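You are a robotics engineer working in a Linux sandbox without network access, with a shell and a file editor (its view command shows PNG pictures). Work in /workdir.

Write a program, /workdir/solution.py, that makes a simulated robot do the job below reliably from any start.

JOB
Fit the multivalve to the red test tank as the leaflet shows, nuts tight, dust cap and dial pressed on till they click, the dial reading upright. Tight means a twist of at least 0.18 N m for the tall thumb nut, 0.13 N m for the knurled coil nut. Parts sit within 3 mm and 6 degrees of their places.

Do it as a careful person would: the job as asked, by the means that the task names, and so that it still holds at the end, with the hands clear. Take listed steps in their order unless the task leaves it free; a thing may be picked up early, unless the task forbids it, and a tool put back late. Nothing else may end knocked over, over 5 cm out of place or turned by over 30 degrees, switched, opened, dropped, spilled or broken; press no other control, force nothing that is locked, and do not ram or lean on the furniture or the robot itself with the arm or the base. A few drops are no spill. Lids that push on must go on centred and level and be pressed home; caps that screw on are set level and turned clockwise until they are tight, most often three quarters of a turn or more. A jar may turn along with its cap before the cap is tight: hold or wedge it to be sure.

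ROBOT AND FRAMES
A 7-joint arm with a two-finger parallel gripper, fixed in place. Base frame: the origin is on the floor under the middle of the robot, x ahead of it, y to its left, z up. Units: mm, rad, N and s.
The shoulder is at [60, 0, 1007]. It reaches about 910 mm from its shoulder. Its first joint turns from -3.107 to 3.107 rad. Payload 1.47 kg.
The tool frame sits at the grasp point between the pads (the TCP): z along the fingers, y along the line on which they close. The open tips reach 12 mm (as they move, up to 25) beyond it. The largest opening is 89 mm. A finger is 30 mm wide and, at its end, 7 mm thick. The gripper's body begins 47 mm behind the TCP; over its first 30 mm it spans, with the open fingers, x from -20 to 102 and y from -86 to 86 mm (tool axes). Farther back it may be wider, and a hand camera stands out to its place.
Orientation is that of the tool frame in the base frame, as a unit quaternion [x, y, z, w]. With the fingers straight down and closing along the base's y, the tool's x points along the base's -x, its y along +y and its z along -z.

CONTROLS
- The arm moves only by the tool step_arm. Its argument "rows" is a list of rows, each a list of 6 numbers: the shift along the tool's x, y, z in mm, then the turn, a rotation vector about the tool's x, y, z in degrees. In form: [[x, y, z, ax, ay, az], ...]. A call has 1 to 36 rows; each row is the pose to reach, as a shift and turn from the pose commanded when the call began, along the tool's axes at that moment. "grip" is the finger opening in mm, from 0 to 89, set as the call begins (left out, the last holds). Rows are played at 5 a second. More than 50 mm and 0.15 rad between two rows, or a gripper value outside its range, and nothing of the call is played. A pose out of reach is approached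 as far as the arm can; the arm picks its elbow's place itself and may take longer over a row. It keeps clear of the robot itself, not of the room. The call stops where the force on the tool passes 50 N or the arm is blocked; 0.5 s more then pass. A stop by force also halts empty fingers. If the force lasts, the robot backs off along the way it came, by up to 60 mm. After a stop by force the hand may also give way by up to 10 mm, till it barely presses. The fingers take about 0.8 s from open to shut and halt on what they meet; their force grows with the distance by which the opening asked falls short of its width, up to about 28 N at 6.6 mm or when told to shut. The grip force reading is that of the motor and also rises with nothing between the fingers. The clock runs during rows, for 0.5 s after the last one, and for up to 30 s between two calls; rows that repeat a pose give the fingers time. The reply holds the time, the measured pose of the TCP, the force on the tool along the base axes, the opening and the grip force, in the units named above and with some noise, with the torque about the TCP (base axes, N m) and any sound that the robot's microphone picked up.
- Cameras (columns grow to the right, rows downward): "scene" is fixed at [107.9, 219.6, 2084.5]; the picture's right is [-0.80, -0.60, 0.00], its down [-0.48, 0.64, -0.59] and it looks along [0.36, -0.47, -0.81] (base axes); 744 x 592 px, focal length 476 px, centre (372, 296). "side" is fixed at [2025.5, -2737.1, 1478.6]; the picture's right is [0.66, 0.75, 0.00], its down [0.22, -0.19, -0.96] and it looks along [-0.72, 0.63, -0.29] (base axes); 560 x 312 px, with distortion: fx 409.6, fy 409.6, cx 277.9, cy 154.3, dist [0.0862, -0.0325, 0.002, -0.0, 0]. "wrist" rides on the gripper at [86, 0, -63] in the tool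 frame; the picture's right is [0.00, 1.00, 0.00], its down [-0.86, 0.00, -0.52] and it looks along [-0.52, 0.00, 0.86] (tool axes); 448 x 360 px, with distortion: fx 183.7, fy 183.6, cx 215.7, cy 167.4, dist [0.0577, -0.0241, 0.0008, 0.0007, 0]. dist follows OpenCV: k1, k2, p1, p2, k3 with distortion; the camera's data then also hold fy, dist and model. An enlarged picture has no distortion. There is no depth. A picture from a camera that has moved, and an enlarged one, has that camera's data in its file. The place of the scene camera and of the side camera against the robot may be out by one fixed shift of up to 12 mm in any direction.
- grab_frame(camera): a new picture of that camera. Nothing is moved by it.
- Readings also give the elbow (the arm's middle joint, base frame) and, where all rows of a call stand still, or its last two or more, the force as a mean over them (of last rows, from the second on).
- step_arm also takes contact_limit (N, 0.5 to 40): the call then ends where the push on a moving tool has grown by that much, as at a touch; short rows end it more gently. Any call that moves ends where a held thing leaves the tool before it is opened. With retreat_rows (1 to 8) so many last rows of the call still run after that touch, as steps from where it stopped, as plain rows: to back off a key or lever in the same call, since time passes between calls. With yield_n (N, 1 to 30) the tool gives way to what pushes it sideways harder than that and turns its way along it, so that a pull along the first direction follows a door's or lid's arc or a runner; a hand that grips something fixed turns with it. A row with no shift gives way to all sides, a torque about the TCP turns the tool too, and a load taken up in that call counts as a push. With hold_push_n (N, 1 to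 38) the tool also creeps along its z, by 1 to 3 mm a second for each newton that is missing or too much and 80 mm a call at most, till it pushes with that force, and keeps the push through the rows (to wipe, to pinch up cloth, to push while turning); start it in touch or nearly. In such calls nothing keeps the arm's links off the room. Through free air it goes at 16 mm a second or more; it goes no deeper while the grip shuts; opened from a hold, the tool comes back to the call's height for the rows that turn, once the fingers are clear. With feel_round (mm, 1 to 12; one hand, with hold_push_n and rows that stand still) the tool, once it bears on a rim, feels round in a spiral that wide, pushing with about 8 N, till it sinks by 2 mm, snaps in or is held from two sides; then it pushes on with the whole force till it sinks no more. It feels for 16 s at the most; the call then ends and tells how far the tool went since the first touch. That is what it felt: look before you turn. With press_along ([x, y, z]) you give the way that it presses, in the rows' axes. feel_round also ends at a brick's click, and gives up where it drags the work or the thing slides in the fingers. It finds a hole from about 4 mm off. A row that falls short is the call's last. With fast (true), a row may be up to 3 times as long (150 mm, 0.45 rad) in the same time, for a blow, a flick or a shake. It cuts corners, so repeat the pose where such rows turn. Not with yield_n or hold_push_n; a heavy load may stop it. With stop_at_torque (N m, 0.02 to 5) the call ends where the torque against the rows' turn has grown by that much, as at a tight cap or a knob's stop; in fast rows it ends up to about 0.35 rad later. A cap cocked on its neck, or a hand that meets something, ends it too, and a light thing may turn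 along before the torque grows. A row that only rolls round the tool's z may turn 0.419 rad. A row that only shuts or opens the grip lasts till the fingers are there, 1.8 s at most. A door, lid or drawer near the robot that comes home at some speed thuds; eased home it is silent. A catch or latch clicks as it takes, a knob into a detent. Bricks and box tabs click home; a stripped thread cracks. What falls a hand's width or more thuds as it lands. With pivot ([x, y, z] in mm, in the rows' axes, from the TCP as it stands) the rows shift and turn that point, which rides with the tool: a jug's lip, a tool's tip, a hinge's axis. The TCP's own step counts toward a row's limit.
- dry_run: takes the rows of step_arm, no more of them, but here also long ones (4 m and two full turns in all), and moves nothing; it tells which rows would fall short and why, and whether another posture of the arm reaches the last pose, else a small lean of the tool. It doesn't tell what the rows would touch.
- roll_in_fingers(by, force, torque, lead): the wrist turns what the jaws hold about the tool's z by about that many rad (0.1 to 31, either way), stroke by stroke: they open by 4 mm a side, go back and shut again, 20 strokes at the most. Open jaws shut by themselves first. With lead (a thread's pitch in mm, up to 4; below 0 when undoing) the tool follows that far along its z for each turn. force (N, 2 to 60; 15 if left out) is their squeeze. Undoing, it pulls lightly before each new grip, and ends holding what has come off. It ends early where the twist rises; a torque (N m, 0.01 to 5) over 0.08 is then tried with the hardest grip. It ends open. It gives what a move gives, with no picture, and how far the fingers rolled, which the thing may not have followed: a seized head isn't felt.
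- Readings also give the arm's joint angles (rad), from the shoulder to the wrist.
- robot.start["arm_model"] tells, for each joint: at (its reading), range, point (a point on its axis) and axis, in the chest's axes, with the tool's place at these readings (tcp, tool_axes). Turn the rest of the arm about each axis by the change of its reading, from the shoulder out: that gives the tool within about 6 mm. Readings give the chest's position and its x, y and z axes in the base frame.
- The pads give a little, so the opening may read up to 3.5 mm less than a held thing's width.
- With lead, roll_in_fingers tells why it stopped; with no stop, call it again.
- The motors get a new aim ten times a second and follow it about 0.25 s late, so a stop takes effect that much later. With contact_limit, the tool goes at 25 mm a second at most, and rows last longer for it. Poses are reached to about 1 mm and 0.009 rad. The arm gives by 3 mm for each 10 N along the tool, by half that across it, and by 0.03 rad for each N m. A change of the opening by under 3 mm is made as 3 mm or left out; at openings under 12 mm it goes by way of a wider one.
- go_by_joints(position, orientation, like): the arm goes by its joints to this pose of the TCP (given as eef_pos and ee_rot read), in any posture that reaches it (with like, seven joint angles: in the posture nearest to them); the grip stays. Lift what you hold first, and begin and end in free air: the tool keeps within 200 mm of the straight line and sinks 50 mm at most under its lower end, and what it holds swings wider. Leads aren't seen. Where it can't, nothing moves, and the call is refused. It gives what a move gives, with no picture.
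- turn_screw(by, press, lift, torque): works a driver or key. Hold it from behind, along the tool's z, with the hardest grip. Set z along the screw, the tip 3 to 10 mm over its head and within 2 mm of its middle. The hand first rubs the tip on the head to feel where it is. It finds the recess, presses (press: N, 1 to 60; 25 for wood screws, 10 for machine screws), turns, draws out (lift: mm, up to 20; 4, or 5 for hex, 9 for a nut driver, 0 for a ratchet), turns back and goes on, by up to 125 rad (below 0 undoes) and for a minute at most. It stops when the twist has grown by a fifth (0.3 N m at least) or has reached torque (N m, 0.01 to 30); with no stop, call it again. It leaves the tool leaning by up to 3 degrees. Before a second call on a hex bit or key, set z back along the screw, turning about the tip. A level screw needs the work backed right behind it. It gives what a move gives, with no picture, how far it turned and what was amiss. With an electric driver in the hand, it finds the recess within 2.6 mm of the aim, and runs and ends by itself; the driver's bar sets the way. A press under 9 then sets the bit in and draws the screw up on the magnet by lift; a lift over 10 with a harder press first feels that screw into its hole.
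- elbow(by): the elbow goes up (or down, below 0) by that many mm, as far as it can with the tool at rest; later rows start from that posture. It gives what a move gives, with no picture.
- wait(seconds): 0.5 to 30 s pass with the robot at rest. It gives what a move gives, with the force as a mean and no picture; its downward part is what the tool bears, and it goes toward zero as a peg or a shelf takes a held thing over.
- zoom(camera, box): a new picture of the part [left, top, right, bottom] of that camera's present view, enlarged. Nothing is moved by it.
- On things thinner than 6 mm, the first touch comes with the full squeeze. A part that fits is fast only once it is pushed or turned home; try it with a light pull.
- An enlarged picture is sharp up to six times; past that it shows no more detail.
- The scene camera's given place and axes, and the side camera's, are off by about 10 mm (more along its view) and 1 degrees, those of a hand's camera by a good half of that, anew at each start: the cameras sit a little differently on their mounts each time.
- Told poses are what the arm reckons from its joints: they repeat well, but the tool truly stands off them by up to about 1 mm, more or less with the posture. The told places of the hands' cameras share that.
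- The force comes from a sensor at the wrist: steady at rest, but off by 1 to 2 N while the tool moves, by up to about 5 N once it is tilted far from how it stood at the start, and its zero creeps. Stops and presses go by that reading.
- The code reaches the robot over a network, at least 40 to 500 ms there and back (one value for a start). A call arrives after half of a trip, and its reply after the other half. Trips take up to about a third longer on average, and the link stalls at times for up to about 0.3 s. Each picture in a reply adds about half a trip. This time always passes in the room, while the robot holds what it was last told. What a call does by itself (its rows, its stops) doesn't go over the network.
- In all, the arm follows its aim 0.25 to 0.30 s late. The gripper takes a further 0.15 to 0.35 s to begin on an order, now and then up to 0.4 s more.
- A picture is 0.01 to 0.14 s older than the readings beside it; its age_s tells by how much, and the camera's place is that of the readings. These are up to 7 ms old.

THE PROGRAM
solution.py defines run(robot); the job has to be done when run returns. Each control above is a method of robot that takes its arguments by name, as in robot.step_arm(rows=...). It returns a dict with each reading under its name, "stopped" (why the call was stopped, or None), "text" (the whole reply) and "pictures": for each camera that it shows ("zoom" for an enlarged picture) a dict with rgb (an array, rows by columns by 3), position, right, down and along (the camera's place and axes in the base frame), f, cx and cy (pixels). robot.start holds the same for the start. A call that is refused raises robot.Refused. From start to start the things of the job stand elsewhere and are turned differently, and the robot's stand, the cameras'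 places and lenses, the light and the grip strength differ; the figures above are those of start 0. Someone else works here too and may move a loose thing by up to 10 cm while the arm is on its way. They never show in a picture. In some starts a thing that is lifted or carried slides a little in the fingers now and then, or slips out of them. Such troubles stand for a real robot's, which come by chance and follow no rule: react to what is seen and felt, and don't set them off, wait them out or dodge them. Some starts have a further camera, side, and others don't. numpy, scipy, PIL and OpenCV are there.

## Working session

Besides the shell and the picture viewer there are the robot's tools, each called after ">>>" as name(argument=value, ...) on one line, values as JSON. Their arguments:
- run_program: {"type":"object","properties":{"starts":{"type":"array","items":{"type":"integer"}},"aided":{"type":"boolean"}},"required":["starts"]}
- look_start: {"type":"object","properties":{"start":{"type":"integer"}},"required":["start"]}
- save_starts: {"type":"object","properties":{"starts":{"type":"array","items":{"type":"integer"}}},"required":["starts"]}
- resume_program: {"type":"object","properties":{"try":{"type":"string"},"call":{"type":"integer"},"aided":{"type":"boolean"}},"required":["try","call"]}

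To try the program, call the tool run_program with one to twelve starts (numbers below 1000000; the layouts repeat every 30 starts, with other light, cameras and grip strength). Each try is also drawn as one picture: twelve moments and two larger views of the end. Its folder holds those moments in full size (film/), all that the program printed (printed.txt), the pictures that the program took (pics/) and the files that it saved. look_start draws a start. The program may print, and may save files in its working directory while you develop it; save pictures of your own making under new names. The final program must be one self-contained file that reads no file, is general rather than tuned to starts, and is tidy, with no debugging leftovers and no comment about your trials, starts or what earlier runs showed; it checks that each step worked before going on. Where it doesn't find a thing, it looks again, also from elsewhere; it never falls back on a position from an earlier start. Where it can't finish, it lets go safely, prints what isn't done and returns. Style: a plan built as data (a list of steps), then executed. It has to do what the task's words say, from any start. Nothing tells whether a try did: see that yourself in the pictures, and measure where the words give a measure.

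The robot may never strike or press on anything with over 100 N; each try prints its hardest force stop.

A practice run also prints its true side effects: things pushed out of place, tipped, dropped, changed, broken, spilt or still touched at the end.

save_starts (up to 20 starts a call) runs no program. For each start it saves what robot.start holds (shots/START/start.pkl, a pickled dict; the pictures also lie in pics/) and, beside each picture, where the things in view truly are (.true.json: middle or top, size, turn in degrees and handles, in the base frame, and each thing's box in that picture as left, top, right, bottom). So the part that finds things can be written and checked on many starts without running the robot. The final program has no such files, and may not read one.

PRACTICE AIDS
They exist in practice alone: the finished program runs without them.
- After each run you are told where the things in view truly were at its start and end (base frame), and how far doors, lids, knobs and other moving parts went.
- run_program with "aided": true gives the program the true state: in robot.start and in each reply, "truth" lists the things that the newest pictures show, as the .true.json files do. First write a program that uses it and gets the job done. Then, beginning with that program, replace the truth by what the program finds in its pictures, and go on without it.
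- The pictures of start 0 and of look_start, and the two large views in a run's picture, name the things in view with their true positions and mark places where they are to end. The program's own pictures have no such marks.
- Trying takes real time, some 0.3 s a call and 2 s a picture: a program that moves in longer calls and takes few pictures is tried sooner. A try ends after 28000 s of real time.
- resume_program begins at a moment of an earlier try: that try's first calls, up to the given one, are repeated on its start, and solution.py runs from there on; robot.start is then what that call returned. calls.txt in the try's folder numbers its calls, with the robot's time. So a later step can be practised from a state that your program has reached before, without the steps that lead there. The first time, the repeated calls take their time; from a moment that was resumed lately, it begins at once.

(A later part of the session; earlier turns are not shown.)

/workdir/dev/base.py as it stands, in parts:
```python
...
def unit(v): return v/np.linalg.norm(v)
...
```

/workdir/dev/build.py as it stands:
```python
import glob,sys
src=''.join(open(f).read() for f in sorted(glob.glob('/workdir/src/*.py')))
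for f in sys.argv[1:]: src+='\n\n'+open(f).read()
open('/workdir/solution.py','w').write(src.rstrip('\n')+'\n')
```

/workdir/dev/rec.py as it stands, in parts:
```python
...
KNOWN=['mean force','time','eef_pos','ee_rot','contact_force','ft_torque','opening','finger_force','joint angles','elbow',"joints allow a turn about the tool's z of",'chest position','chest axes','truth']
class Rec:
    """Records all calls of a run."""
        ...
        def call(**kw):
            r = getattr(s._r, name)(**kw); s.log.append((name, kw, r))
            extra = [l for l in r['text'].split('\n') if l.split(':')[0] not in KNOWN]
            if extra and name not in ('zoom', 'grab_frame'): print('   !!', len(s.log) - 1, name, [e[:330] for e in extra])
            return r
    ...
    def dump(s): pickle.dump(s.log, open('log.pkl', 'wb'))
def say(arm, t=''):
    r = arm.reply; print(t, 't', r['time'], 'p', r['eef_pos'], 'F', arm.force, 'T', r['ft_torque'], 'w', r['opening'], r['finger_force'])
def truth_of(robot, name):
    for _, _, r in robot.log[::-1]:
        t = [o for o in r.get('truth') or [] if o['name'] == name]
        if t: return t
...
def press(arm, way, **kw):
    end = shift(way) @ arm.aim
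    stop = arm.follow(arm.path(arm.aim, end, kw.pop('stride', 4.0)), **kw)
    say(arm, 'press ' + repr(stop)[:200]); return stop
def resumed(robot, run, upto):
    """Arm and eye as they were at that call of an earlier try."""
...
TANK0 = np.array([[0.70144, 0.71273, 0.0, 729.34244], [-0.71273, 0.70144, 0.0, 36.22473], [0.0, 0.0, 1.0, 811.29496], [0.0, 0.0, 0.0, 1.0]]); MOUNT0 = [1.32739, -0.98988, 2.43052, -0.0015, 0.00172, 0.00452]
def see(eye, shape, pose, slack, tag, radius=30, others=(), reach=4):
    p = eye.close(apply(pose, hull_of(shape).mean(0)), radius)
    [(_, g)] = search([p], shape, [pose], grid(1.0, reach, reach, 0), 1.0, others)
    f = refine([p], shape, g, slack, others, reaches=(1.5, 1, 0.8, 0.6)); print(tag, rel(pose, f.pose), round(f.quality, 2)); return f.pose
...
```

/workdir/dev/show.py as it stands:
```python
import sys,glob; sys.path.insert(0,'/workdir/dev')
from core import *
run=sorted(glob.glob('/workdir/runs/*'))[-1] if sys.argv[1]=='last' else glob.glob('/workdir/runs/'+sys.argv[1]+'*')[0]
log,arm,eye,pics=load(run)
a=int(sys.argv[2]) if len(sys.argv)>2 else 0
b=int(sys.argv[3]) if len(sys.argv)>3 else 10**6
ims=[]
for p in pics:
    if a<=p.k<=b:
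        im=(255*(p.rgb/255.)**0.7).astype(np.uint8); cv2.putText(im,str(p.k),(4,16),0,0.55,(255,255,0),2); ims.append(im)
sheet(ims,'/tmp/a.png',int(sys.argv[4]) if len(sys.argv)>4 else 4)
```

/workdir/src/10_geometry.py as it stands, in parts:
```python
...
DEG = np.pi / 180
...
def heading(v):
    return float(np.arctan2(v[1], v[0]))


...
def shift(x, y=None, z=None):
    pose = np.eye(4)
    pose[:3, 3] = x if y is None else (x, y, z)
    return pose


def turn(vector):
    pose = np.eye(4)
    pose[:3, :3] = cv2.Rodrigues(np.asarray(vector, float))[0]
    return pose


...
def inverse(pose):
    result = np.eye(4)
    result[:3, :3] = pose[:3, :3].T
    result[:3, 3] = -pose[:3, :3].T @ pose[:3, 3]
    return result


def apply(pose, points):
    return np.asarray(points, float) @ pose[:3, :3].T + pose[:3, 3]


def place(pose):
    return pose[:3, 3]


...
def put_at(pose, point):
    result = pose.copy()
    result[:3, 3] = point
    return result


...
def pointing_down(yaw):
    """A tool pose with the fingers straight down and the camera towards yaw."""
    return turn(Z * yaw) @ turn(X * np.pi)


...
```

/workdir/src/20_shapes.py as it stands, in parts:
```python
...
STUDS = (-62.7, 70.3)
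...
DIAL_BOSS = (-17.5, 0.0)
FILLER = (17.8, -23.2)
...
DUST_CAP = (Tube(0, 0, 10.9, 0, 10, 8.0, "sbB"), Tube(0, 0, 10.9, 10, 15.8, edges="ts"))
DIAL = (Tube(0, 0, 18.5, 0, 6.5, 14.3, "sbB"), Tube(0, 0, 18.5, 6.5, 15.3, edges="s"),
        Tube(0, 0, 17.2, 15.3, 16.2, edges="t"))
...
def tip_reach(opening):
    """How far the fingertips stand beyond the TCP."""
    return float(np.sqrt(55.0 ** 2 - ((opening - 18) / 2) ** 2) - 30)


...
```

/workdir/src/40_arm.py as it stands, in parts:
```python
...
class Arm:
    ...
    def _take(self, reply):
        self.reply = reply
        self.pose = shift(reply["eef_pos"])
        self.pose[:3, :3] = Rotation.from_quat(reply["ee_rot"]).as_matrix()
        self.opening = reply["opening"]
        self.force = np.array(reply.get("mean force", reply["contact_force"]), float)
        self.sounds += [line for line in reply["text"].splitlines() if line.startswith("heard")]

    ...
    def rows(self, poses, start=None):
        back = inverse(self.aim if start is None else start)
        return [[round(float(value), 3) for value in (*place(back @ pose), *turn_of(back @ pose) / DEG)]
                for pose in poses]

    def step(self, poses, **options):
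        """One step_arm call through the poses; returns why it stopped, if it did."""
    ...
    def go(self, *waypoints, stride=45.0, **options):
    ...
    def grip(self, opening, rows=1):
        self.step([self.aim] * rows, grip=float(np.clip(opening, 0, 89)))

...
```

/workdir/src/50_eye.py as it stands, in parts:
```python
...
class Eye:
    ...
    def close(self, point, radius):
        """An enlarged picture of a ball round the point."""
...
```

View /tmp/a.png

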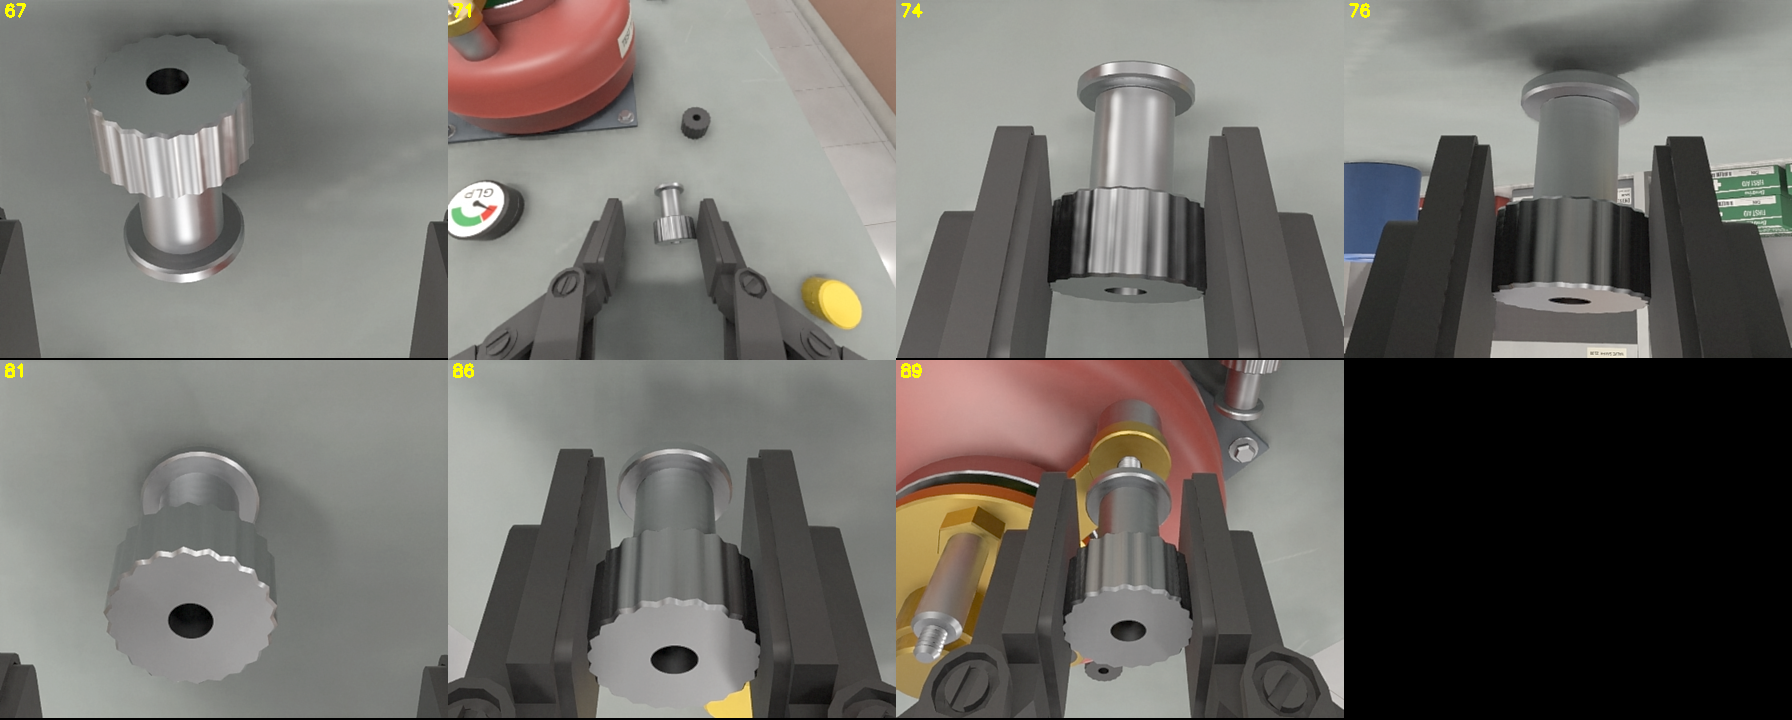

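```bash
cd /workdir && cat > dev/x6.py <<'E'
def run(robot):
    robot = Rec(robot)
    try:
        arm, eye = resumed(robot, '018_start0', 89)
        tank = TANK0; eye.mount[:] = MOUNT0
        stud = apply(tank, (STUDS[1], 0, 18))
        print(arm.reply['text'])
        press(arm, -Z * 12, contact_limit=3, stride=1.5)
        eye.close(stud + Z * 10, 35)
        arm.step([arm.aim] * 3, hold_push_n=8); say(arm, 'pushed')
        eye.close(stud + Z * 10, 35)
        for k in range(4):
            r = arm.call('roll_in_fingers', by=6.3, force=15, torque=0.25, lead=0.8); say(arm, 'rolled')
            print([ (k, v) for k, v in r.items() if k not in KNOWN and k not in ('text', 'pictures')], r['joint angles'])
            eye.close(stud + Z * 10, 35)
            print(truth_of(robot, 'tall thumb nut'))
        say(arm, 'end')
    finally:
        robot.dump()
E
python3 dev/build.py dev/rec.py dev/x6.py
```

```text
(no output)
```

>>> resume_program(try="018_start0", call=89, aided=true)

```text
start 0: the program ran to its end; ended at 248 s after 12 calls; force stops 0; side effects: none; picture: runs/019_start0/film.png
truly, at the start (base frame, mm): seal ring middle [746.0, -152.0, 753.0], turned -45.0 degrees; multivalve middle [908.0, -88.0, 799.0], turned -45.0 degrees; valve coil middle [575.0, 217.0, 754.0], turned 79.0 degrees; tall thumb nut middle [773.0, -60.0, 753.0], turned 175.0 degrees; tall thumb nut middle [595.0, 118.0, 753.0], turned -162.0 degrees; dust cap middle [450.0, 61.0, 748.0], turned -84.0 degrees; level dial middle [644.0, 150.0, 748.0], turned 41.0 degrees; knurled coil nut middle [576.0, 6.0, 747.0], turned -159.0 degrees
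truly, at the end (base frame, mm): multivalve middle [731.0, 32.0, 810.0], turned -45.0 degrees; valve coil middle [575.0, 217.0, 754.0], turned 79.0 degrees; tall thumb nut middle [773.0, -60.0, 753.0], turned 175.0 degrees; tall thumb nut middle [778.0, -14.0, 840.0], turned -144.0 degrees; dust cap middle [450.0, 61.0, 748.0], turned -84.0 degrees; level dial middle [644.0, 150.0, 748.0], turned 41.0 degrees; knurled coil nut middle [576.0, 6.0, 747.0], turned -159.0 degrees; multivalve leaflet middle [964.0, 112.0, 873.0], turned -38.0 degrees; guide tube middle [1163.0, -208.0, 764.0], turned -28.0 degrees
8.4] F [ 0.3 -0.2 -0.3] T [-0.02, -0.02, 0.0] w 24.8 27.4
pushed t 130.7 p [777.4, -14.2, 858.4] F [-4.96 -0.24  5.74] T [-0.04, 0.0, 0.03] w 24.8 27.5
   !! 94 roll_in_fingers ['fingers rolled: 6.301', 'strokes: 4']
rolled t 159.7 p [778.8, -14.3, 856.7] F [-0.29  0.08  0.  ] T [-0.02, -0.03, 0.0] w 37.3 0.1
[('stopped', None), ('fingers rolled', 6.301), ('strokes', 4)] [-0.084, 1.086, 0.166, 0.707, -0.145, 1.321, 0.07]
[{'name': 'tall thumb nut', 'centre': [773.0, -60.0, 753.0], 'size': [26.0, 26.0, 35.0], 'yaw': 175.0, 'tilt': 90, 'foot_top_z': [740.0, 766.0]}, {'name': 'tall thumb nut', 'centre': [778.0, -14.0, 843.0], 'size': [26.0, 26.0, 35.0], 'yaw': -137.0, 'tilt': 0, 'foot_top_z': [825.0, 860.0]}]
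   !! 96 roll_in_fingers ['fingers rolled: 6.301', 'strokes: 4']
rolled t 189.8 p [778.4, -14.4, 855.4] F [-0.48 -0.11  0.02] T [0.03, -0.08, 0.01] w 37.3 0.0
[('stopped', None), ('fingers rolled', 6.301), ('strokes', 4)] [-0.066, 1.063, 0.11, 0.747, -0.089, 1.293, 0.073]
[{'name': 'tall thumb nut', 'centre': [773.0, -60.0, 753.0], 'size': [26.0, 26.0, 35.0], 'yaw': 175.0, 'tilt': 90, 'foot_top_z': [740.0, 766.0]}, {'name': 'tall thumb nut', 'centre': [778.0, -14.0, 842.0], 'size': [26.0, 26.0, 35.0], 'yaw': -140.0, 'tilt': 0, 'foot_top_z': [824.0, 859.0]}]
   !! 98 roll_in_fingers ['fingers rolled: 6.301', 'strokes: 4']
rolled t 218.8 p [778.1, -14.2, 854.6] F [-0.28  0.04  0.03] T [0.02, -0.07, 0.01] w 37.5 0.1
[('stopped', None), ('fingers rolled', 6.301), ('strokes', 4)] [-0.058, 1.035, 0.079, 0.801, -0.052, 1.255, 0.087]
[{'name': 'tall thumb nut', 'centre': [773.0, -60.0, 753.0], 'size': [26.0, 26.0, 35.0], 'yaw': 175.0, 'tilt': 90, 'foot_top_z': [740.0, 766.0]}, {'name': 'tall thumb nut', 'centre': [778.0, -14.0, 841.0], 'size': [26.0, 26.0, 35.0], 'yaw': -142.0, 'tilt': 0, 'foot_top_z': [823.0, 858.0]}]
   !! 100 roll_in_fingers ['fingers rolled: 6.301', 'strokes: 4']
rolled t 248.2 p [779.0, -13.5, 853.1] F [-1.16 -0.42  0.16] T [0.04, -0.12, 0.01] w 37.5 0.0
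[('stopped', None), ('fingers rolled', 6.301), ('strokes', 4)] [-0.054, 1.049, 0.065, 0.78, -0.03, 1.265, 0.098]
[{'name': 'tall thumb nut', 'centre': [773.0, -60.0, 753.0], 'size': [26.0, 26.0, 35.0], 'yaw': 175.0, 'tilt': 90, 'foot_top_z': [740.0, 766.0]}, {'name': 'tall thumb nut', 'centre': [778.0, -14.0, 840.0], 'size': [26.0, 26.0, 35.0], 'yaw': -144.0, 'tilt': 0, 'foot_top_z': [822.0, 857.0]}]
end t 248.2 p [779.0, -13.5, 853.1] F [-1.16 -0.42  0.16] T [0.04, -0.12, 0.01] w 37.5 0.0
```

```bash
cd /workdir && cut -c1-420 runs/019_start0/printed.txt | head -40; python3 dev/show.py last 90 200 3
```

```text
2.65 times; it has an f, cx and cy of its own
   !! 90 step_arm ["stopped in row 8: the force on the tool changed by as much as was asked; the commanded pose now lies on the row's line, as far along as the tool got"]
press "stopped in row 8: the force on the tool changed by as much as was asked; the commanded pose now lies on the row's line, as far along as the tool got" t 129.4 p [777.3, -14.2, 858.4] F [ 0.3 -0.2 -0.3] T [-0.02, -0.02, 0.0] w 24.8 27.4
pushed t 130.7 p [777.4, -14.2, 858.4] F [-4.96 -0.24  5.74] T [-0.04, 0.0, 0.03] w 24.8 27.5
   !! 94 roll_in_fingers ['fingers rolled: 6.301', 'strokes: 4']
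rolled t 159.7 p [778.8, -14.3, 856.7] F [-0.29  0.08  0.  ] T [-0.02, -0.03, 0.0] w 37.3 0.1
[('stopped', None), ('fingers rolled', 6.301), ('strokes', 4)] [-0.084, 1.086, 0.166, 0.707, -0.145, 1.321, 0.07]
[{'name': 'tall thumb nut', 'centre': [773.0, -60.0, 753.0], 'size': [26.0, 26.0, 35.0], 'yaw': 175.0, 'tilt': 90, 'foot_top_z': [740.0, 766.0]}, {'name': 'tall thumb nut', 'centre': [778.0, -14.0, 843.0], 'size': [26.0, 26.0, 35.0], 'yaw': -137.0, 'tilt': 0, 'foot_top_z': [825.0, 860.0]}]
   !! 96 roll_in_fingers ['fingers rolled: 6.301', 'strokes: 4']
rolled t 189.8 p [778.4, -14.4, 855.4] F [-0.48 -0.11  0.02] T [0.03, -0.08, 0.01] w 37.3 0.0
[('stopped', None), ('fingers rolled', 6.301), ('strokes', 4)] [-0.066, 1.063, 0.11, 0.747, -0.089, 1.293, 0.073]
[{'name': 'tall thumb nut', 'centre': [773.0, -60.0, 753.0], 'size': [26.0, 26.0, 35.0], 'yaw': 175.0, 'tilt': 90, 'foot_top_z': [740.0, 766.0]}, {'name': 'tall thumb nut', 'centre': [778.0, -14.0, 842.0], 'size': [26.0, 26.0, 35.0], 'yaw': -140.0, 'tilt': 0, 'foot_top_z': [824.0, 859.0]}]
   !! 98 roll_in_fingers ['fingers rolled: 6.301', 'strokes: 4']
rolled t 218.8 p [778.1, -14.2, 854.6] F [-0.28  0.04  0.03] T [0.02, -0.07, 0.01] w 37.5 0.1
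[('stopped', None), ('fingers rolled', 6.301), ('strokes', 4)] [-0.058, 1.035, 0.079, 0.801, -0.052, 1.255, 0.087]
[{'name': 'tall thumb nut', 'centre': [773.0, -60.0, 753.0], 'size': [26.0, 26.0, 35.0], 'yaw': 175.0, 'tilt': 90, 'foot_top_z': [740.0, 766.0]}, {'name': 'tall thumb nut', 'centre': [778.0, -14.0, 841.0], 'size': [26.0, 26.0, 35.0], 'yaw': -142.0, 'tilt': 0, 'foot_top_z': [823.0, 858.0]}]
   !! 100 roll_in_fingers ['fingers rolled: 6.301', 'strokes: 4']
rolled t 248.2 p [779.0, -13.5, 853.1] F [-1.16 -0.42  0.16] T [0.04, -0.12, 0.01] w 37.5 0.0
[('stopped', None), ('fingers rolled', 6.301), ('strokes', 4)] [-0.054, 1.049, 0.065, 0.78, -0.03, 1.265, 0.098]
[{'name': 'tall thumb nut', 'centre': [773.0, -60.0, 753.0], 'size': [26.0, 26.0, 35.0], 'yaw': 175.0, 'tilt': 90, 'foot_top_z': [740.0, 766.0]}, {'name': 'tall thumb nut', 'centre': [778.0, -14.0, 840.0], 'size': [26.0, 26.0, 35.0], 'yaw': -144.0, 'tilt': 0, 'foot_top_z': [822.0, 857.0]}]
end t 248.2 p [779.0, -13.5, 853.1] F [-1.16 -0.42  0.16] T [0.04, -0.12, 0.01] w 37.5 0.0
```

View /tmp/a.png

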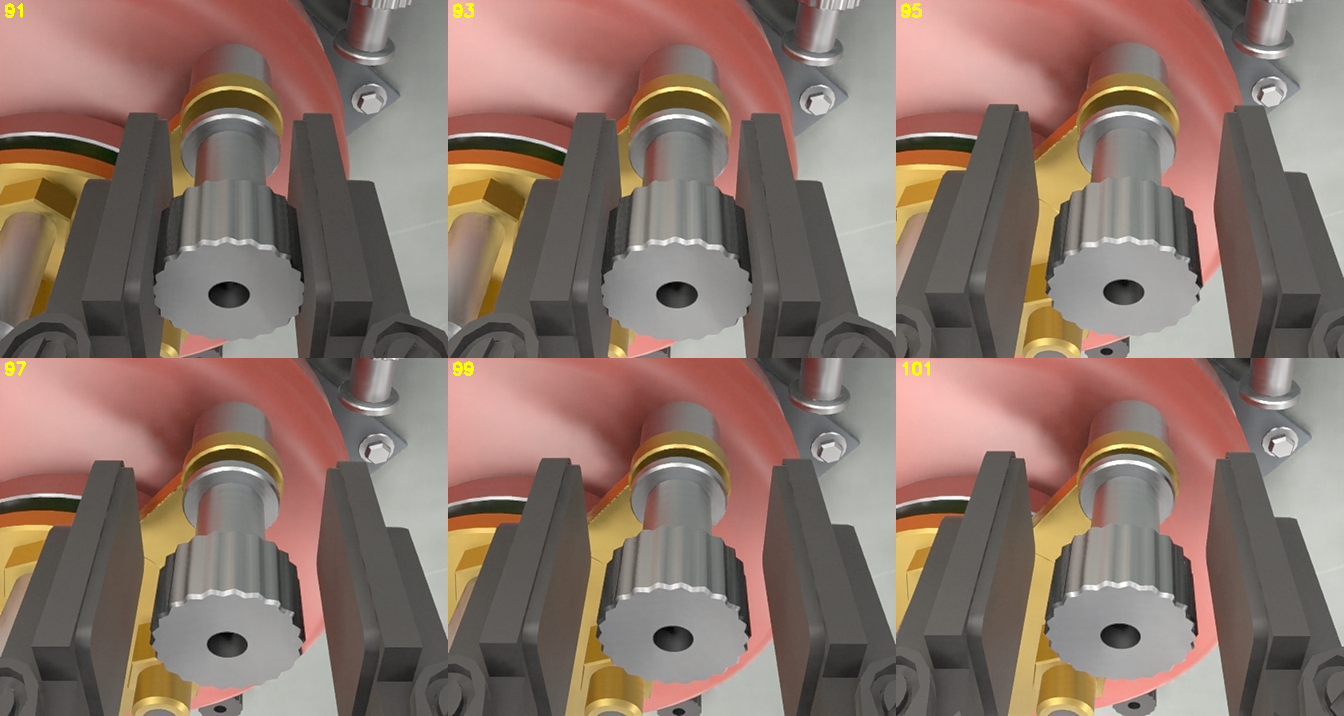

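```bash
cd /workdir && cat > dev/x7.py <<'E'
def run(robot):
    robot = Rec(robot)
    try:
        arm, eye = resumed(robot, '019_start0', 101)
        tank = TANK0; eye.mount[:] = MOUNT0
        stud = apply(tank, (STUDS[1], 0, 18))
        def nut(): 
            eye.close(stud + Z * 10, 35); t = truth_of(robot, 'tall thumb nut')[-1]; print('   nut', t['centre'], t['yaw'], t['foot_top_z'])
        r = arm.call('roll_in_fingers', by=12.6, force=15, torque=0.25, lead=1.0); say(arm, 'rolled')
        print(r['stopped'], r['joint angles']); nut()
        arm.grip(0, 2); say(arm, 'grip')
        for k in range(6):
            stop = arm.step([arm.aim @ turn(Z * 0.03)] * 3); say(arm, 'twist %d %s' % (k, stop))
        arm.grip(37, 2); nut()
        say(arm, 'end')
    finally:
        robot.dump()
E
python3 dev/build.py dev/rec.py dev/x7.py
```

```text
(no output)
```

>>> resume_program(try="019_start0", call=101, aided=true)

```text
start 0: the program ran to its end; ended at 299 s after 11 calls; force stops 0; side effects: none; picture: runs/020_start0/film.png
truly, at the start (base frame, mm): seal ring middle [746.0, -152.0, 753.0], turned -45.0 degrees; multivalve middle [908.0, -88.0, 799.0], turned -45.0 degrees; valve coil middle [575.0, 217.0, 754.0], turned 79.0 degrees; tall thumb nut middle [773.0, -60.0, 753.0], turned 175.0 degrees; tall thumb nut middle [595.0, 118.0, 753.0], turned -162.0 degrees; dust cap middle [450.0, 61.0, 748.0], turned -84.0 degrees; level dial middle [644.0, 150.0, 748.0], turned 41.0 degrees; knurled coil nut middle [576.0, 6.0, 747.0], turned -159.0 degrees
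truly, at the end (base frame, mm): multivalve middle [731.0, 32.0, 810.0], turned -45.0 degrees; valve coil middle [575.0, 217.0, 754.0], turned 79.0 degrees; tall thumb nut middle [773.0, -60.0, 753.0], turned 175.0 degrees; tall thumb nut middle [778.0, -14.0, 838.0], turned 69.0 degrees; dust cap middle [450.0, 61.0, 748.0], turned -84.0 degrees; level dial middle [644.0, 150.0, 748.0], turned 41.0 degrees; knurled coil nut middle [576.0, 6.0, 747.0], turned -159.0 degrees; multivalve leaflet middle [964.0, 112.0, 873.0], turned -38.0 degrees; guide tube middle [1163.0, -208.0, 764.0], turned -28.0 degrees
   !! 102 roll_in_fingers ['fingers rolled: 8.186', 'strokes: 5', 'stopped: the twist at the wrist rose to the torque asked for']
rolled t 287.6 p [778.5, -11.6, 852.0] F [ 0.17 -0.24  0.09] T [0.05, -0.1, 0.02] w 37.5 0.1
the twist at the wrist rose to the torque asked for [0.059, 1.056, -0.192, 0.78, 0.19, 1.271, 1.604]
   nut [778.0, -14.0, 838.0] 69.0 [821.0, 856.0]
grip t 289.1 p [778.5, -11.6, 852.0] F [ 0.37 -0.34  0.09] T [0.0, -0.04, 0.02] w 24.8 27.8
twist 0  t 290.4 p [778.6, -11.4, 852.1] F [ 4.7  -0.51  0.13] T [-0.09, 0.07, 0.28] w 24.8 27.6
twist 1  t 291.6 p [778.7, -11.1, 852.1] F [ 4.94 -0.4   0.13] T [0.03, 0.31, 0.29] w 24.8 27.9
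twist 2  t 292.8 p [779.1, -10.7, 852.1] F [5.16 0.46 0.28] T [0.02, 0.38, 0.32] w 25.1 28.4
twist 3  t 294.0 p [779.2, -10.7, 852.1] F [6.23 0.47 0.01] T [0.12, 0.31, 0.26] w 25.1 27.5
twist 4  t 295.2 p [779.3, -10.8, 852.1] F [5.01 0.47 0.16] T [0.06, 0.27, 0.29] w 25.1 27.7
twist 5  t 296.4 p [779.4, -10.6, 852.1] F [ 8.39 -0.03  0.03] T [0.02, 0.11, 0.3] w 25.1 28.6
   nut [778.0, -14.0, 838.0] 69.0 [821.0, 856.0]
end t 298.7 p [779.4, -10.6, 852.1] F [ 0.36 -0.33 -0.02] T [0.05, -0.11, 0.01] w 36.7 0.1
```

```bash
cd /workdir && cat > dev/x8.py <<'E'
def run(robot):
    robot = Rec(robot)
    try:
        arm, eye = resumed(robot, '020_start0', 112)
        tank = TANK0; eye.mount[:] = MOUNT0; table = place(tank)[2] - 70
        valve = tank @ shift(-0.55, -0.46, 11.3); vyaw = heading(valve[:3, 0])
        arm.go(shift(Z * 50) @ arm.aim @ turn(Y * 8 * DEG))
        def fetch(name, shape, width, tips, seat, yaw_on_valve, keyed):
            t = truth_of(robot, name)[0]
            part = shift(t['centre'][0] + 0.6, t['centre'][1] + 1.2, table) @ turn(Z * t['yaw'] * DEG)
            gy = vyaw + yaw_on_valve * DEG
            py = gy + (t['yaw'] * DEG - vyaw if keyed else 0)
            tool = shift(place(part) + Z * (tips + tip_reach(width))) @ pointing_down(py)
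            arm.go(put_at(tool, (*place(arm.aim)[:2], 930)) if 0 else put_at(tool, (*place(tool)[:2], 930)), grip=width + 16); arm.go(shift(Z * 45) @ tool)
            part = see(eye, shape, part, (3, 3, .3, 0, 0, 0), name)
            tool = shift(place(part) + Z * (tips + tip_reach(width))) @ pointing_down(py)
            arm.go(tool, stride=12); arm.grip(0, 2); say(arm, 'gripped')
            held = inverse(arm.pose) @ part
            arm.go(shift(Z * 30) @ tool, stride=15)
            held = inverse(arm.pose) @ see(eye, shape, arm.pose @ held, (2, 2, 1, .05, .05, 0), 'in hand')
            goal = pointing_down(gy); goal = put_at(goal, apply(valve, seat) - place(goal @ held))
            arm.go(put_at(tool, (*place(tool)[:2], place(goal)[2] + 60)), shift(Z * 60) @ goal)
            return goal
        def report(name): t = truth_of(robot, name)[0]; print('   ', name, t['centre'], t['yaw'], t['tilt'], t['foot_top_z'])
        for name, shape, width, tips, seat, yaw, keyed in (('dust cap', DUST_CAP, 22, 4, (*FILLER, 11), -50, 0), ('level dial', DIAL, 37, 3, (*DIAL_BOSS, 14.8), 0, 1)):
            goal = fetch(name, shape, width, tips, seat, yaw, keyed); print('goal', place(goal))
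            arm.go(shift(Z * 16) @ goal); eye.close(apply(valve, seat) + Z * 10, 35)
            press(arm, -Z * 18, contact_limit=3, stride=1.5)
            for f in (6, 12, 18):
                arm.step([arm.aim] * 4, hold_push_n=f); arm.aim = arm.pose; say(arm, 'pushed %d' % f)
            eye.close(apply(valve, seat) + Z * 10, 35); report(name)
            arm.grip(width + 8, 2); arm.go(shift(Z * 40) @ goal); eye.close(apply(valve, seat) + Z * 10, 35); report(name)
            top = put_at(goal, apply(valve, seat) + Z * (16 + tip_reach(0)))
            arm.go(shift(Z * 14) @ top, grip=0); print('top', place(top))
            press(arm, -Z * 18, contact_limit=3, stride=1.5)
            for f in (12, 20, 28, 38):
                arm.step([arm.aim] * 4, hold_push_n=f); arm.aim = arm.pose; say(arm, 'pushed %d' % f)
            arm.go(shift(Z * 50) @ top); arm.grip(50);  eye.close(apply(valve, seat) + Z * 10, 35); report(name)
        say(arm, 'end')
    finally:
        robot.dump()
E
python3 dev/build.py dev/rec.py dev/x8.py
```

```text
(no output)
```

>>> resume_program(try="020_start0", call=112, aided=true)

```text
start 0: the program crashed; ended at 300 s after 1 calls; force stops 0; side effects: none; picture: runs/021_start0/film.png
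truly, at the start (base frame, mm): seal ring middle [746.0, -152.0, 753.0], turned -45.0 degrees; multivalve middle [908.0, -88.0, 799.0], turned -45.0 degrees; valve coil middle [575.0, 217.0, 754.0], turned 79.0 degrees; tall thumb nut middle [773.0, -60.0, 753.0], turned 175.0 degrees; tall thumb nut middle [595.0, 118.0, 753.0], turned -162.0 degrees; dust cap middle [450.0, 61.0, 748.0], turned -84.0 degrees; level dial middle [644.0, 150.0, 748.0], turned 41.0 degrees; knurled coil nut middle [576.0, 6.0, 747.0], turned -159.0 degrees
truly, at the end (base frame, mm): multivalve middle [731.0, 32.0, 810.0], turned -45.0 degrees; valve coil middle [575.0, 217.0, 754.0], turned 79.0 degrees; tall thumb nut middle [773.0, -60.0, 753.0], turned 175.0 degrees; tall thumb nut middle [778.0, -14.0, 838.0], turned 69.0 degrees; dust cap middle [450.0, 61.0, 748.0], turned -84.0 degrees; level dial middle [644.0, 150.0, 748.0], turned 41.0 degrees; knurled coil nut middle [576.0, 6.0, 747.0], turned -159.0 degrees; multivalve leaflet middle [964.0, 112.0, 873.0], turned -38.0 degrees
   !! 113 step_arm ['out of reach, approached as far as the arm can: row 2 (row 2: the arm is stretched; short by 14.0 mm and 0.035 rad)']
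Traceback (most recent call last):
  File "solution.py", line 845, in run
    arm.go(shift(Z * 50) @ arm.aim @ turn(Y * 8 * DEG))
    ~~~~~~^^^^^^^^^^^^^^^^^^^^^^^^^^^^^^^^^^^^^^^^^^^^^
  File "solution.py", line 624, in go
    raise Setback(f"the arm did not get through: {stop}")
<run_path>.Setback: the arm did not get through: fell short
```

```bash
cd /workdir; grep -v "stopped in row" runs/021_start0/printed.txt | cut -c1-200 | head -24; grep "^press" runs/021_start0/printed.txt | sed 's/".*"//' ; python3 dev/show.py last 113 300 6
```

```text
   !! 113 step_arm ['out of reach, approached as far as the arm can: row 2 (row 2: the arm is stretched; short by 14.0 mm and 0.035 rad)']
Traceback (most recent call last):
  File "solution.py", line 845, in run
    arm.go(shift(Z * 50) @ arm.aim @ turn(Y * 8 * DEG))
    ~~~~~~^^^^^^^^^^^^^^^^^^^^^^^^^^^^^^^^^^^^^^^^^^^^^
  File "solution.py", line 624, in go
    raise Setback(f"the arm did not get through: {stop}")
<run_path>.Setback: the arm did not get through: fell shortTraceback (most recent call last):
  File "/workdir/dev/show.py", line 11, in <module>
    sheet(ims,'/tmp/a.png',int(sys.argv[4]) if len(sys.argv)>4 else 4)
    ~~~~~^^^^^^^^^^^^^^^^^^^^^^^^^^^^^^^^^^^^^^^^^^^^^^^^^^^^^^^^^^^^^
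  File "/workdir/dev/core.py", line 15, in sheet
    h=max(i.shape[0] for i in ims); w=max(i.shape[1] for i in ims)
ValueError: max() iterable argument is empty
```

View /tmp/a.png

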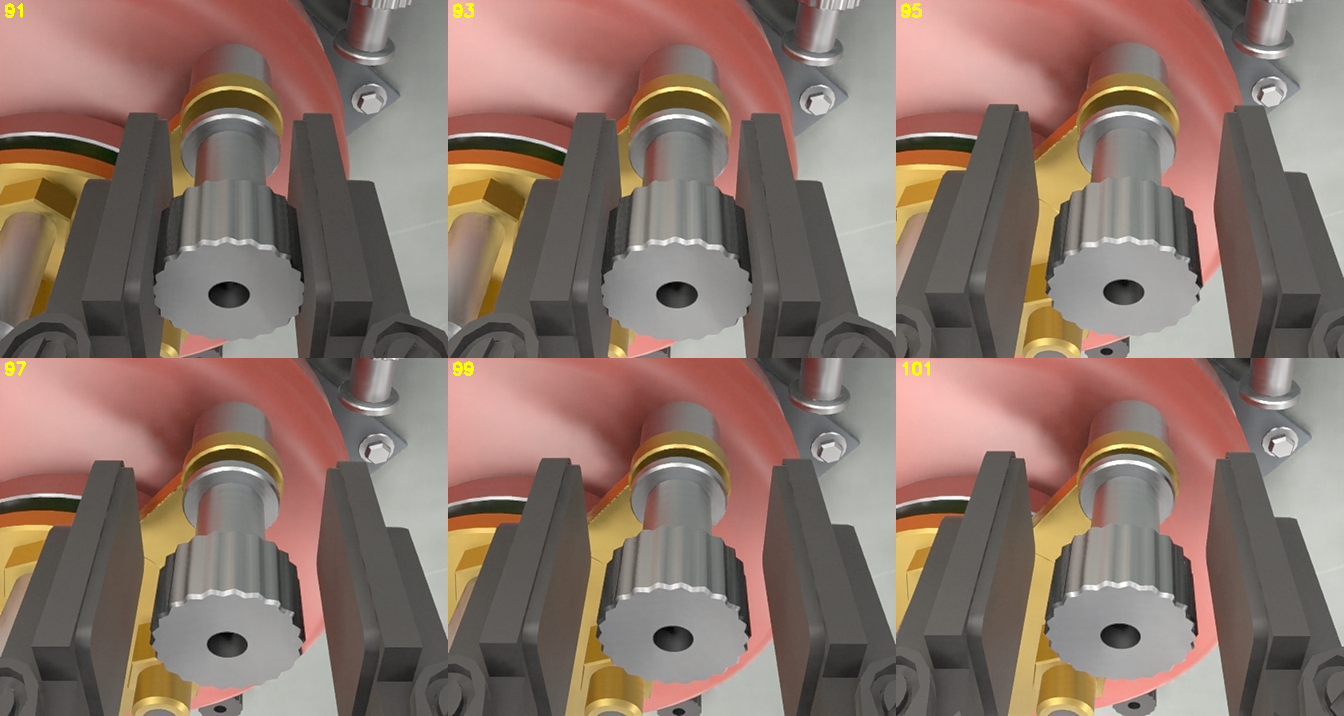

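```bash
cd /workdir && python3 - <<'E'
s=open('/workdir/dev/x8.py').read()
s=s.replace("arm.go(shift(Z * 50) @ arm.aim @ turn(Y * 8 * DEG))","arm.go(put_at(turn(np.cross(unit((place(arm.aim) - arm.shoulder) * (1, 1, 0)), Z) * 6 * DEG) @ arm.aim, place(arm.aim) + Z * 50))")
open('/workdir/dev/x8.py','w').write(s)
E
python3 dev/build.py dev/rec.py dev/x8.py
```

```text
(no output)
```

>>> resume_program(try="020_start0", call=112, aided=true)

```text
start 0: the program crashed; ended at 324 s after 18 calls; force stops 0; side effects: none; picture: runs/022_start0/film.png
truly, at the start (base frame, mm): seal ring middle [746.0, -152.0, 753.0], turned -45.0 degrees; multivalve middle [908.0, -88.0, 799.0], turned -45.0 degrees; valve coil middle [575.0, 217.0, 754.0], turned 79.0 degrees; tall thumb nut middle [773.0, -60.0, 753.0], turned 175.0 degrees; tall thumb nut middle [595.0, 118.0, 753.0], turned -162.0 degrees; dust cap middle [450.0, 61.0, 748.0], turned -84.0 degrees; level dial middle [644.0, 150.0, 748.0], turned 41.0 degrees; knurled coil nut middle [576.0, 6.0, 747.0], turned -159.0 degrees
truly, at the end (base frame, mm): multivalve middle [731.0, 32.0, 810.0], turned -45.0 degrees; valve coil middle [575.0, 217.0, 754.0], turned 79.0 degrees; tall thumb nut middle [773.0, -60.0, 753.0], turned 175.0 degrees; tall thumb nut middle [778.0, -14.0, 838.0], turned 69.0 degrees; dust cap middle [725.0, 6.0, 841.0], turned -84.0 degrees; level dial middle [644.0, 150.0, 748.0], turned 41.0 degrees; knurled coil nut middle [576.0, 6.0, 747.0], turned -159.0 degrees; multivalve leaflet middle [964.0, 112.0, 873.0], turned -38.0 degrees
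dust cap [ 0.69  0.46 -0.05  0.    0.    0.  ] 0.76
gripped t 307.1 p [451.7, 63.2, 768.3] F [-0.48 -0.08 -0.08] T [0.03, -0.09, 0.01] w 21.3 27.6
in hand [-0.47  0.23 -0.21 -0.65  0.63 -0.  ] 0.65
goal [725.08   8.44 860.86]
   !! 124 step_arm ["stopped in row 14: the force on the tool changed by as much as was asked; the commanded pose now lies on the row's line, as far along as the tool got"]
press "stopped in row 14: the force on the tool changed by as much as was asked; the commanded pose now lies on the row's line, as far along as the tool got" t 316.4 p [725.4, 8.2, 862.1] F [-0.8  0.   0.7] T [0.01, -0.11, 0.02] w 21.3 27.9
pushed 6 t 317.9 p [725.9, 8.4, 861.9] F [-3.24  0.02  5.27] T [0.01, -0.03, 0.0] w 21.3 28.0
pushed 12 t 319.3 p [725.9, 8.4, 861.8] F [-6.97  0.01 10.86] T [0.01, 0.06, 0.0] w 21.3 28.0
pushed 18 t 320.7 p [725.8, 8.4, 861.8] F [-10.38   0.04  16.48] T [-0.02, 0.14, -0.01] w 21.3 27.7
    dust cap [725.0, 6.0, 841.0] -84.0 0 [833.0, 849.0]
Traceback (most recent call last):
  File "solution.py", line 870, in run
    arm.grip(width + 8, 2); arm.go(shift(Z * 40) @ goal); eye.close(apply(valve, seat) + Z * 10, 35); report(name)
                            ~~~~~~^^^^^^^^^^^^^^^^^^^^^^
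  File "solution.py", line 624, in go
    raise Setback(f"the arm did not get through: {stop}")
<run_path>.Setback: the arm did not get through: fell short
```

```bash
cd /workdir; R=$(ls -d runs/* | tail -1); grep -v '!!.*stopped in row' $R/printed.txt | sed 's/"stopped in row.*"//' | cut -c1-170 | head -24; python3 dev/show.py last 113 300 6
```

```text
dust cap [ 0.69  0.46 -0.05  0.    0.    0.  ] 0.76
gripped t 307.1 p [451.7, 63.2, 768.3] F [-0.48 -0.08 -0.08] T [0.03, -0.09, 0.01] w 21.3 27.6
in hand [-0.47  0.23 -0.21 -0.65  0.63 -0.  ] 0.65
goal [725.08   8.44 860.86]
press  t 316.4 p [725.4, 8.2, 862.1] F [-0.8  0.   0.7] T [0.01, -0.11, 0.02] w 21.3 27.9
pushed 6 t 317.9 p [725.9, 8.4, 861.9] F [-3.24  0.02  5.27] T [0.01, -0.03, 0.0] w 21.3 28.0
pushed 12 t 319.3 p [725.9, 8.4, 861.8] F [-6.97  0.01 10.86] T [0.01, 0.06, 0.0] w 21.3 28.0
pushed 18 t 320.7 p [725.8, 8.4, 861.8] F [-10.38   0.04  16.48] T [-0.02, 0.14, -0.01] w 21.3 27.7
    dust cap [725.0, 6.0, 841.0] -84.0 0 [833.0, 849.0]
Traceback (most recent call last):
  File "solution.py", line 870, in run
    arm.grip(width + 8, 2); arm.go(shift(Z * 40) @ goal); eye.close(apply(valve, seat) + Z * 10, 35); report(name)
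                            ~~~~~~^^^^^^^^^^^^^^^^^^^^^^
  File "solution.py", line 624, in go
    raise Setback(f"the arm did not get through: {stop}")
<run_path>.Setback: the arm did not get through: fell short
```

```bash
cd /workdir && cat >> dev/rec.py <<'E'
def push(arm, forces, rest):
    start = arm.aim
    for f in forces:
        load = arm.force - rest
        step = (load - Z * f) * (0.15, 0.15, 0.33) - np.r_[unit(place(arm.pose) - arm.shoulder)[:2] * 0.1 * (f - load[2]), 0]
        aim = shift(step) @ arm.aim
        arm._take(arm.robot.step_arm(rows=arm.rows([aim] * 4))); arm.aim = aim
        print('  push', f, 'cmd', place(aim) - place(start), 'pose', place(arm.pose) - place(start), 'F', arm.force - rest, 'T', arm.reply['ft_torque'], arm.reply['stopped'])
    back = shift(Z * 0.3) @ arm.pose
    arm._take(arm.robot.step_arm(rows=arm.rows([back] * 3))); arm.aim = back
    print('  back', place(arm.pose) - place(start), 'F', arm.force - rest)
E
cat > dev/x8.py <<'E'
def run(robot):
    robot = Rec(robot)
    try:
        arm, eye = resumed(robot, '022_start0', 124)
        tank = TANK0; eye.mount[:] = MOUNT0; table = place(tank)[2] - 70
        valve = tank @ shift(-0.55, -0.46, 11.3); vyaw = heading(valve[:3, 0])
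        def fetch(name, shape, width, tips, seat, yaw_on_valve, keyed):
            t = truth_of(robot, name)[0]
            part = shift(t['centre'][0] + 0.6, t['centre'][1] + 1.2, table) @ turn(Z * t['yaw'] * DEG)
            gy = vyaw + yaw_on_valve * DEG
            py = gy + (t['yaw'] * DEG - vyaw if keyed else 0)
            tool = shift(place(part) + Z * (tips + tip_reach(width))) @ pointing_down(py)
            arm.go(put_at(tool, (*place(tool)[:2], 920)), grip=width + 16); arm.go(shift(Z * 45) @ tool)
            part = see(eye, shape, part, (3, 3, .3, 0, 0, 0), name)
            tool = shift(place(part) + Z * (tips + tip_reach(width))) @ pointing_down(py)
            arm.go(tool, stride=12); arm.grip(0, 2); say(arm, 'gripped')
            held = inverse(arm.pose) @ part
            arm.go(shift(Z * 30) @ tool, stride=15)
            held = inverse(arm.pose) @ see(eye, shape, arm.pose @ held, (2, 2, 1, .05, .05, 0), 'in hand')
            goal = pointing_down(gy); goal = put_at(goal, apply(valve, seat) - place(goal @ held))
            arm.go(put_at(tool, (*place(tool)[:2], place(goal)[2] + 50)), shift(Z * 50) @ goal)
            return goal
        def report(name): t = truth_of(robot, name)[0]; print('   ', name, t['centre'], t['yaw'], t['tilt'], t['foot_top_z'])
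        for name, shape, width, tips, seat, yaw, keyed in (('dust cap', DUST_CAP, 22, 4, (*FILLER, 11), -50, 0), ('level dial', DIAL, 37, 3, (*DIAL_BOSS, 14.8), 0, 1)):
            if name == 'dust cap': goal = arm.aim
            else:
                goal = fetch(name, shape, width, tips, seat, yaw, keyed); print('goal', place(goal))
                arm.go(shift(Z * 12) @ goal); eye.close(apply(valve, seat) + Z * 10, 35)
                press(arm, -Z * 18, contact_limit=3, stride=1.5)
            push(arm, (4, 8), arm.force)
            eye.close(apply(valve, seat) + Z * 10, 35); report(name)
            arm.grip(width + 8, 2); arm.go(shift(Z * 30) @ goal); eye.close(apply(valve, seat) + Z * 10, 35); report(name)
            top = put_at(goal, apply(valve, seat) + Z * (16 + tip_reach(0)))
            arm.go(shift(Z * 14) @ top, grip=0); print('top', place(top))
            press(arm, -Z * 18, contact_limit=3, stride=1.5)
            push(arm, (8, 16, 22, 28, 34, 38, 42), arm.force)
            arm.go(shift(Z * 30) @ top); arm.grip(50);  eye.close(apply(valve, seat) + Z * 10, 35); report(name)
        say(arm, 'end')
    finally:
        robot.dump()
E
python3 dev/build.py dev/rec.py dev/x8.py; cat > dev/pr.sh <<'E'
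R=$(ls -d /workdir/runs/* | tail -1); grep -v '!!.*stopped in row' $R/printed.txt | sed 's/"stopped in row.*"//' | cut -c1-190 | head -${1:-30}
E
```

```text
(no output)
```

>>> resume_program(try="022_start0", call=124, aided=true)

```text
start 0: the program ran to its end; ended at 386 s after 51 calls; force stops 0; side effects: none; picture: runs/023_start0/film.png
truly, at the start (base frame, mm): seal ring middle [746.0, -152.0, 753.0], turned -45.0 degrees; multivalve middle [908.0, -88.0, 799.0], turned -45.0 degrees; valve coil middle [575.0, 217.0, 754.0], turned 79.0 degrees; tall thumb nut middle [773.0, -60.0, 753.0], turned 175.0 degrees; tall thumb nut middle [595.0, 118.0, 753.0], turned -162.0 degrees; dust cap middle [450.0, 61.0, 748.0], turned -84.0 degrees; level dial middle [644.0, 150.0, 748.0], turned 41.0 degrees; knurled coil nut middle [576.0, 6.0, 747.0], turned -159.0 degrees
truly, at the end (base frame, mm): multivalve middle [731.0, 32.0, 810.0], turned -45.0 degrees; valve coil middle [575.0, 217.0, 754.0], turned 79.0 degrees; tall thumb nut middle [773.0, -60.0, 753.0], turned 175.0 degrees; tall thumb nut middle [778.0, -14.0, 838.0], turned 69.0 degrees; dust cap middle [725.0, 6.0, 840.0], turned -84.0 degrees; level dial middle [716.0, 47.0, 844.0], turned -53.0 degrees; knurled coil nut middle [576.0, 6.0, 747.0], turned -159.0 degrees; multivalve leaflet middle [964.0, 112.0, 873.0], turned -38.0 degrees
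F [ 0.36 -0.25  1.35]
    dust cap [725.0, 6.0, 840.0] -84.0 0 [832.0, 848.0]
level dial [ 0.57 -0.69 -0.05  0.    0.    0.  ] 0.8
gripped t 352.2 p [645.8, 151.1, 769.3] F [-0.4  -0.22  0.02] T [0.04, -0.07, 0.01] w 36.7 28.1
in hand [-0.49  0.43  0.24  0.39 -1.16  0.  ] 0.9
goal [716.48  47.88 865.22]
   !! 155 step_arm ["stopped in row 9: the force on the tool changed by as much as was asked; the commanded pose now lies on the row's line, as far along as the tool got"]
press "stopped in row 9: the force on the tool changed by as much as was asked; the commanded pose now lies on the row's line, as far along as the tool got" t 361.1 p [717.0, 47.4, 869.1] F [-0.1 -0.8 -0.2] T [0.01, -0.14, 0.01] w 36.7 28.4
  push 4 cmd [-0.39 -0.03 -1.32] pose [-0.5  0.3  0.4] F [ 2.26 -0.12  0.84] T [0.04, -0.19, 0.02] None
  push 8 cmd [-0.75 -0.1  -3.68] pose [-0.5  0.3  0.4] F [ 1.53 -0.32  3.05] T [0.01, -0.19, 0.01] None
  back [-1.5  1.2  1.3] F [ 0.17 -0.09  0.62]
    level dial [714.0, 49.0, 849.0] -45.0 2 [840.0, 858.0]
    level dial [716.0, 48.0, 845.0] -53.0 0 [837.0, 853.0]
top [716.35  48.77 877.65]
   !! 164 step_arm ["stopped in row 12: the force on the tool changed by as much as was asked; the commanded pose now lies on the row's line, as far along as the tool got"]
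press "stopped in row 12: the force on the tool changed by as much as was asked; the commanded pose now lies on the row's line, as far along as the tool got" t 371.9 p [716.0, 48.9, 878.8] F [-0.6 -0.3  0.5] T [0.04, -0.1, 0.01] w 0.0 20.7
  push 8 cmd [-0.78 -0.06 -2.64] pose [-0.3  0.  -0.1] F [ 0.72 -0.06  3.05] T [0.04, -0.1, 0.01] None
  push 16 cmd [-1.94 -0.16 -6.91] pose [-0.3 -0.1 -0.2] F [0.35 0.13 7.51] T [0.01, -0.03, 0.01] None
  push 22 cmd [ -3.31  -0.25 -11.7 ] pose [-0.5  0.1 -0.3] F [ 0.87  0.01 11.9 ] T [0.04, -0.08, 0.01] None
  push 28 cmd [ -4.75  -0.36 -17.01] pose [-0.4 -0.1 -0.5] F [-0.96  0.29 19.02] T [0.06, -0.06, 0.01] None
   !! 169 step_arm ['heard: snap']
  push 34 cmd [ -6.36  -0.43 -21.95] pose [-0.5 -0.3 -1.3] F [ 0.72 -0.68 22.59] T [0.13, 0.01, 0.03] None
  push 38 cmd [ -7.76  -0.64 -27.04] pose [-0.6 -0.4 -1.4] F [-1.03 -0.3  28.56] T [0.16, 0.1, 0.01] None
  push 42 cmd [ -9.23  -0.78 -31.47] pose [-0.7 -0.4 -1.4] F [-0.64 -0.6  32.84] T [0.2, 0.13, 0.02] None
  back [-0.7 -0.5 -1. ] F [ 0.48 -0.08  1.37]
    level dial [716.0, 47.0, 844.0] -53.0 0 [836.0, 852.0]
end t 385.9 p [716.3, 49.1, 907.7] F [-0.61 -0.22 -0.18] T [0.03, -0.12, 0.01] w 50.0 0.0
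```

```bash
cd /workdir; sh dev/pr.sh 24; python3 dev/show.py last 125 300 5
```

```text
  push 4 cmd [-0.39 -0.   -1.32] pose [0.1 0.  0. ] F [ 0.38 -0.08  1.29] T [0.02, -0.12, 0.01] None
  push 8 cmd [-0.99 -0.02 -3.53] pose [-0.4  0.1 -0.1] F [ 1.77 -0.22  3.86] T [0.0, -0.13, 0.01] None
  back [-0.4  0.1  0. ] F [ 1.17 -0.11  0.65]
    dust cap [724.0, 6.0, 841.0] -84.0 0 [833.0, 849.0]
    dust cap [724.0, 6.0, 841.0] -84.0 0 [833.0, 849.0]
top [724.58   7.33 873.85]
press  t 327.8 p [724.8, 7.1, 874.9] F [-0.4 -0.4  0.6] T [0.06, -0.1, 0.01] w 0.0 21.8
  push 8 cmd [-0.78 -0.01 -2.64] pose [-0.2  0.1 -0.1] F [0.93 0.08 2.71] T [0.03, -0.13, 0.01] None
  push 16 cmd [-1.95 -0.01 -7.03] pose [ 0.1  0.2 -0.2] F [-1.03  0.    7.5 ] T [0.06, -0.1, 0.01] None
  push 22 cmd [ -3.52  -0.03 -11.81] pose [-0.3  0.1 -0.3] F [ 0.1   0.21 12.46] T [0.02, -0.11, 0.01] None
  push 28 cmd [ -5.03  -0.01 -16.94] pose [-0.4  0.2 -0.5] F [-0.26  0.04 18.35] T [0.02, -0.11, 0.01] None
  push 34 cmd [ -6.61  -0.02 -22.1 ] pose [-0.5  0.3 -0.7] F [-0.71 -0.25 23.55] T [0.03, -0.08, 0.02] None
   !! 139 step_arm ['heard: snap']
  push 38 cmd [ -8.13  -0.07 -26.87] pose [-0.9  0.2 -1.8] F [ 1.54 -0.11 26.39] T [0.0, -0.14, 0.02] None
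  push 42 cmd [ -9.43  -0.11 -32.02] pose [-0.8  0.1 -1.8] F [ 0.17 -0.09 32.66] T [0.02, -0.13, 0.02] None
  back [-0.7  0.2 -1.3] F [ 0.36 -0.25  1.35]
    dust cap [725.0, 6.0, 840.0] -84.0 0 [832.0, 848.0]
level dial [ 0.57 -0.69 -0.05  0.    0.    0.  ] 0.8
gripped t 352.2 p [645.8, 151.1, 769.3] F [-0.4  -0.22  0.02] T [0.04, -0.07, 0.01] w 36.7 28.1
in hand [-0.49  0.43  0.24  0.39 -1.16  0.  ] 0.9
goal [716.48  47.88 865.22]
press  t 361.1 p [717.0, 47.4, 869.1] F [-0.1 -0.8 -0.2] T [0.01, -0.14, 0.01] w 36.7 28.4
  push 4 cmd [-0.39 -0.03 -1.32] pose [-0.5  0.3  0.4] F [ 2.26 -0.12  0.84] T [0.04, -0.19, 0.02] None
  push 8 cmd [-0.75 -0.1  -3.68] pose [-0.5  0.3  0.4] F [ 1.53 -0.32  3.05] T [0.01, -0.19, 0.01] None
```

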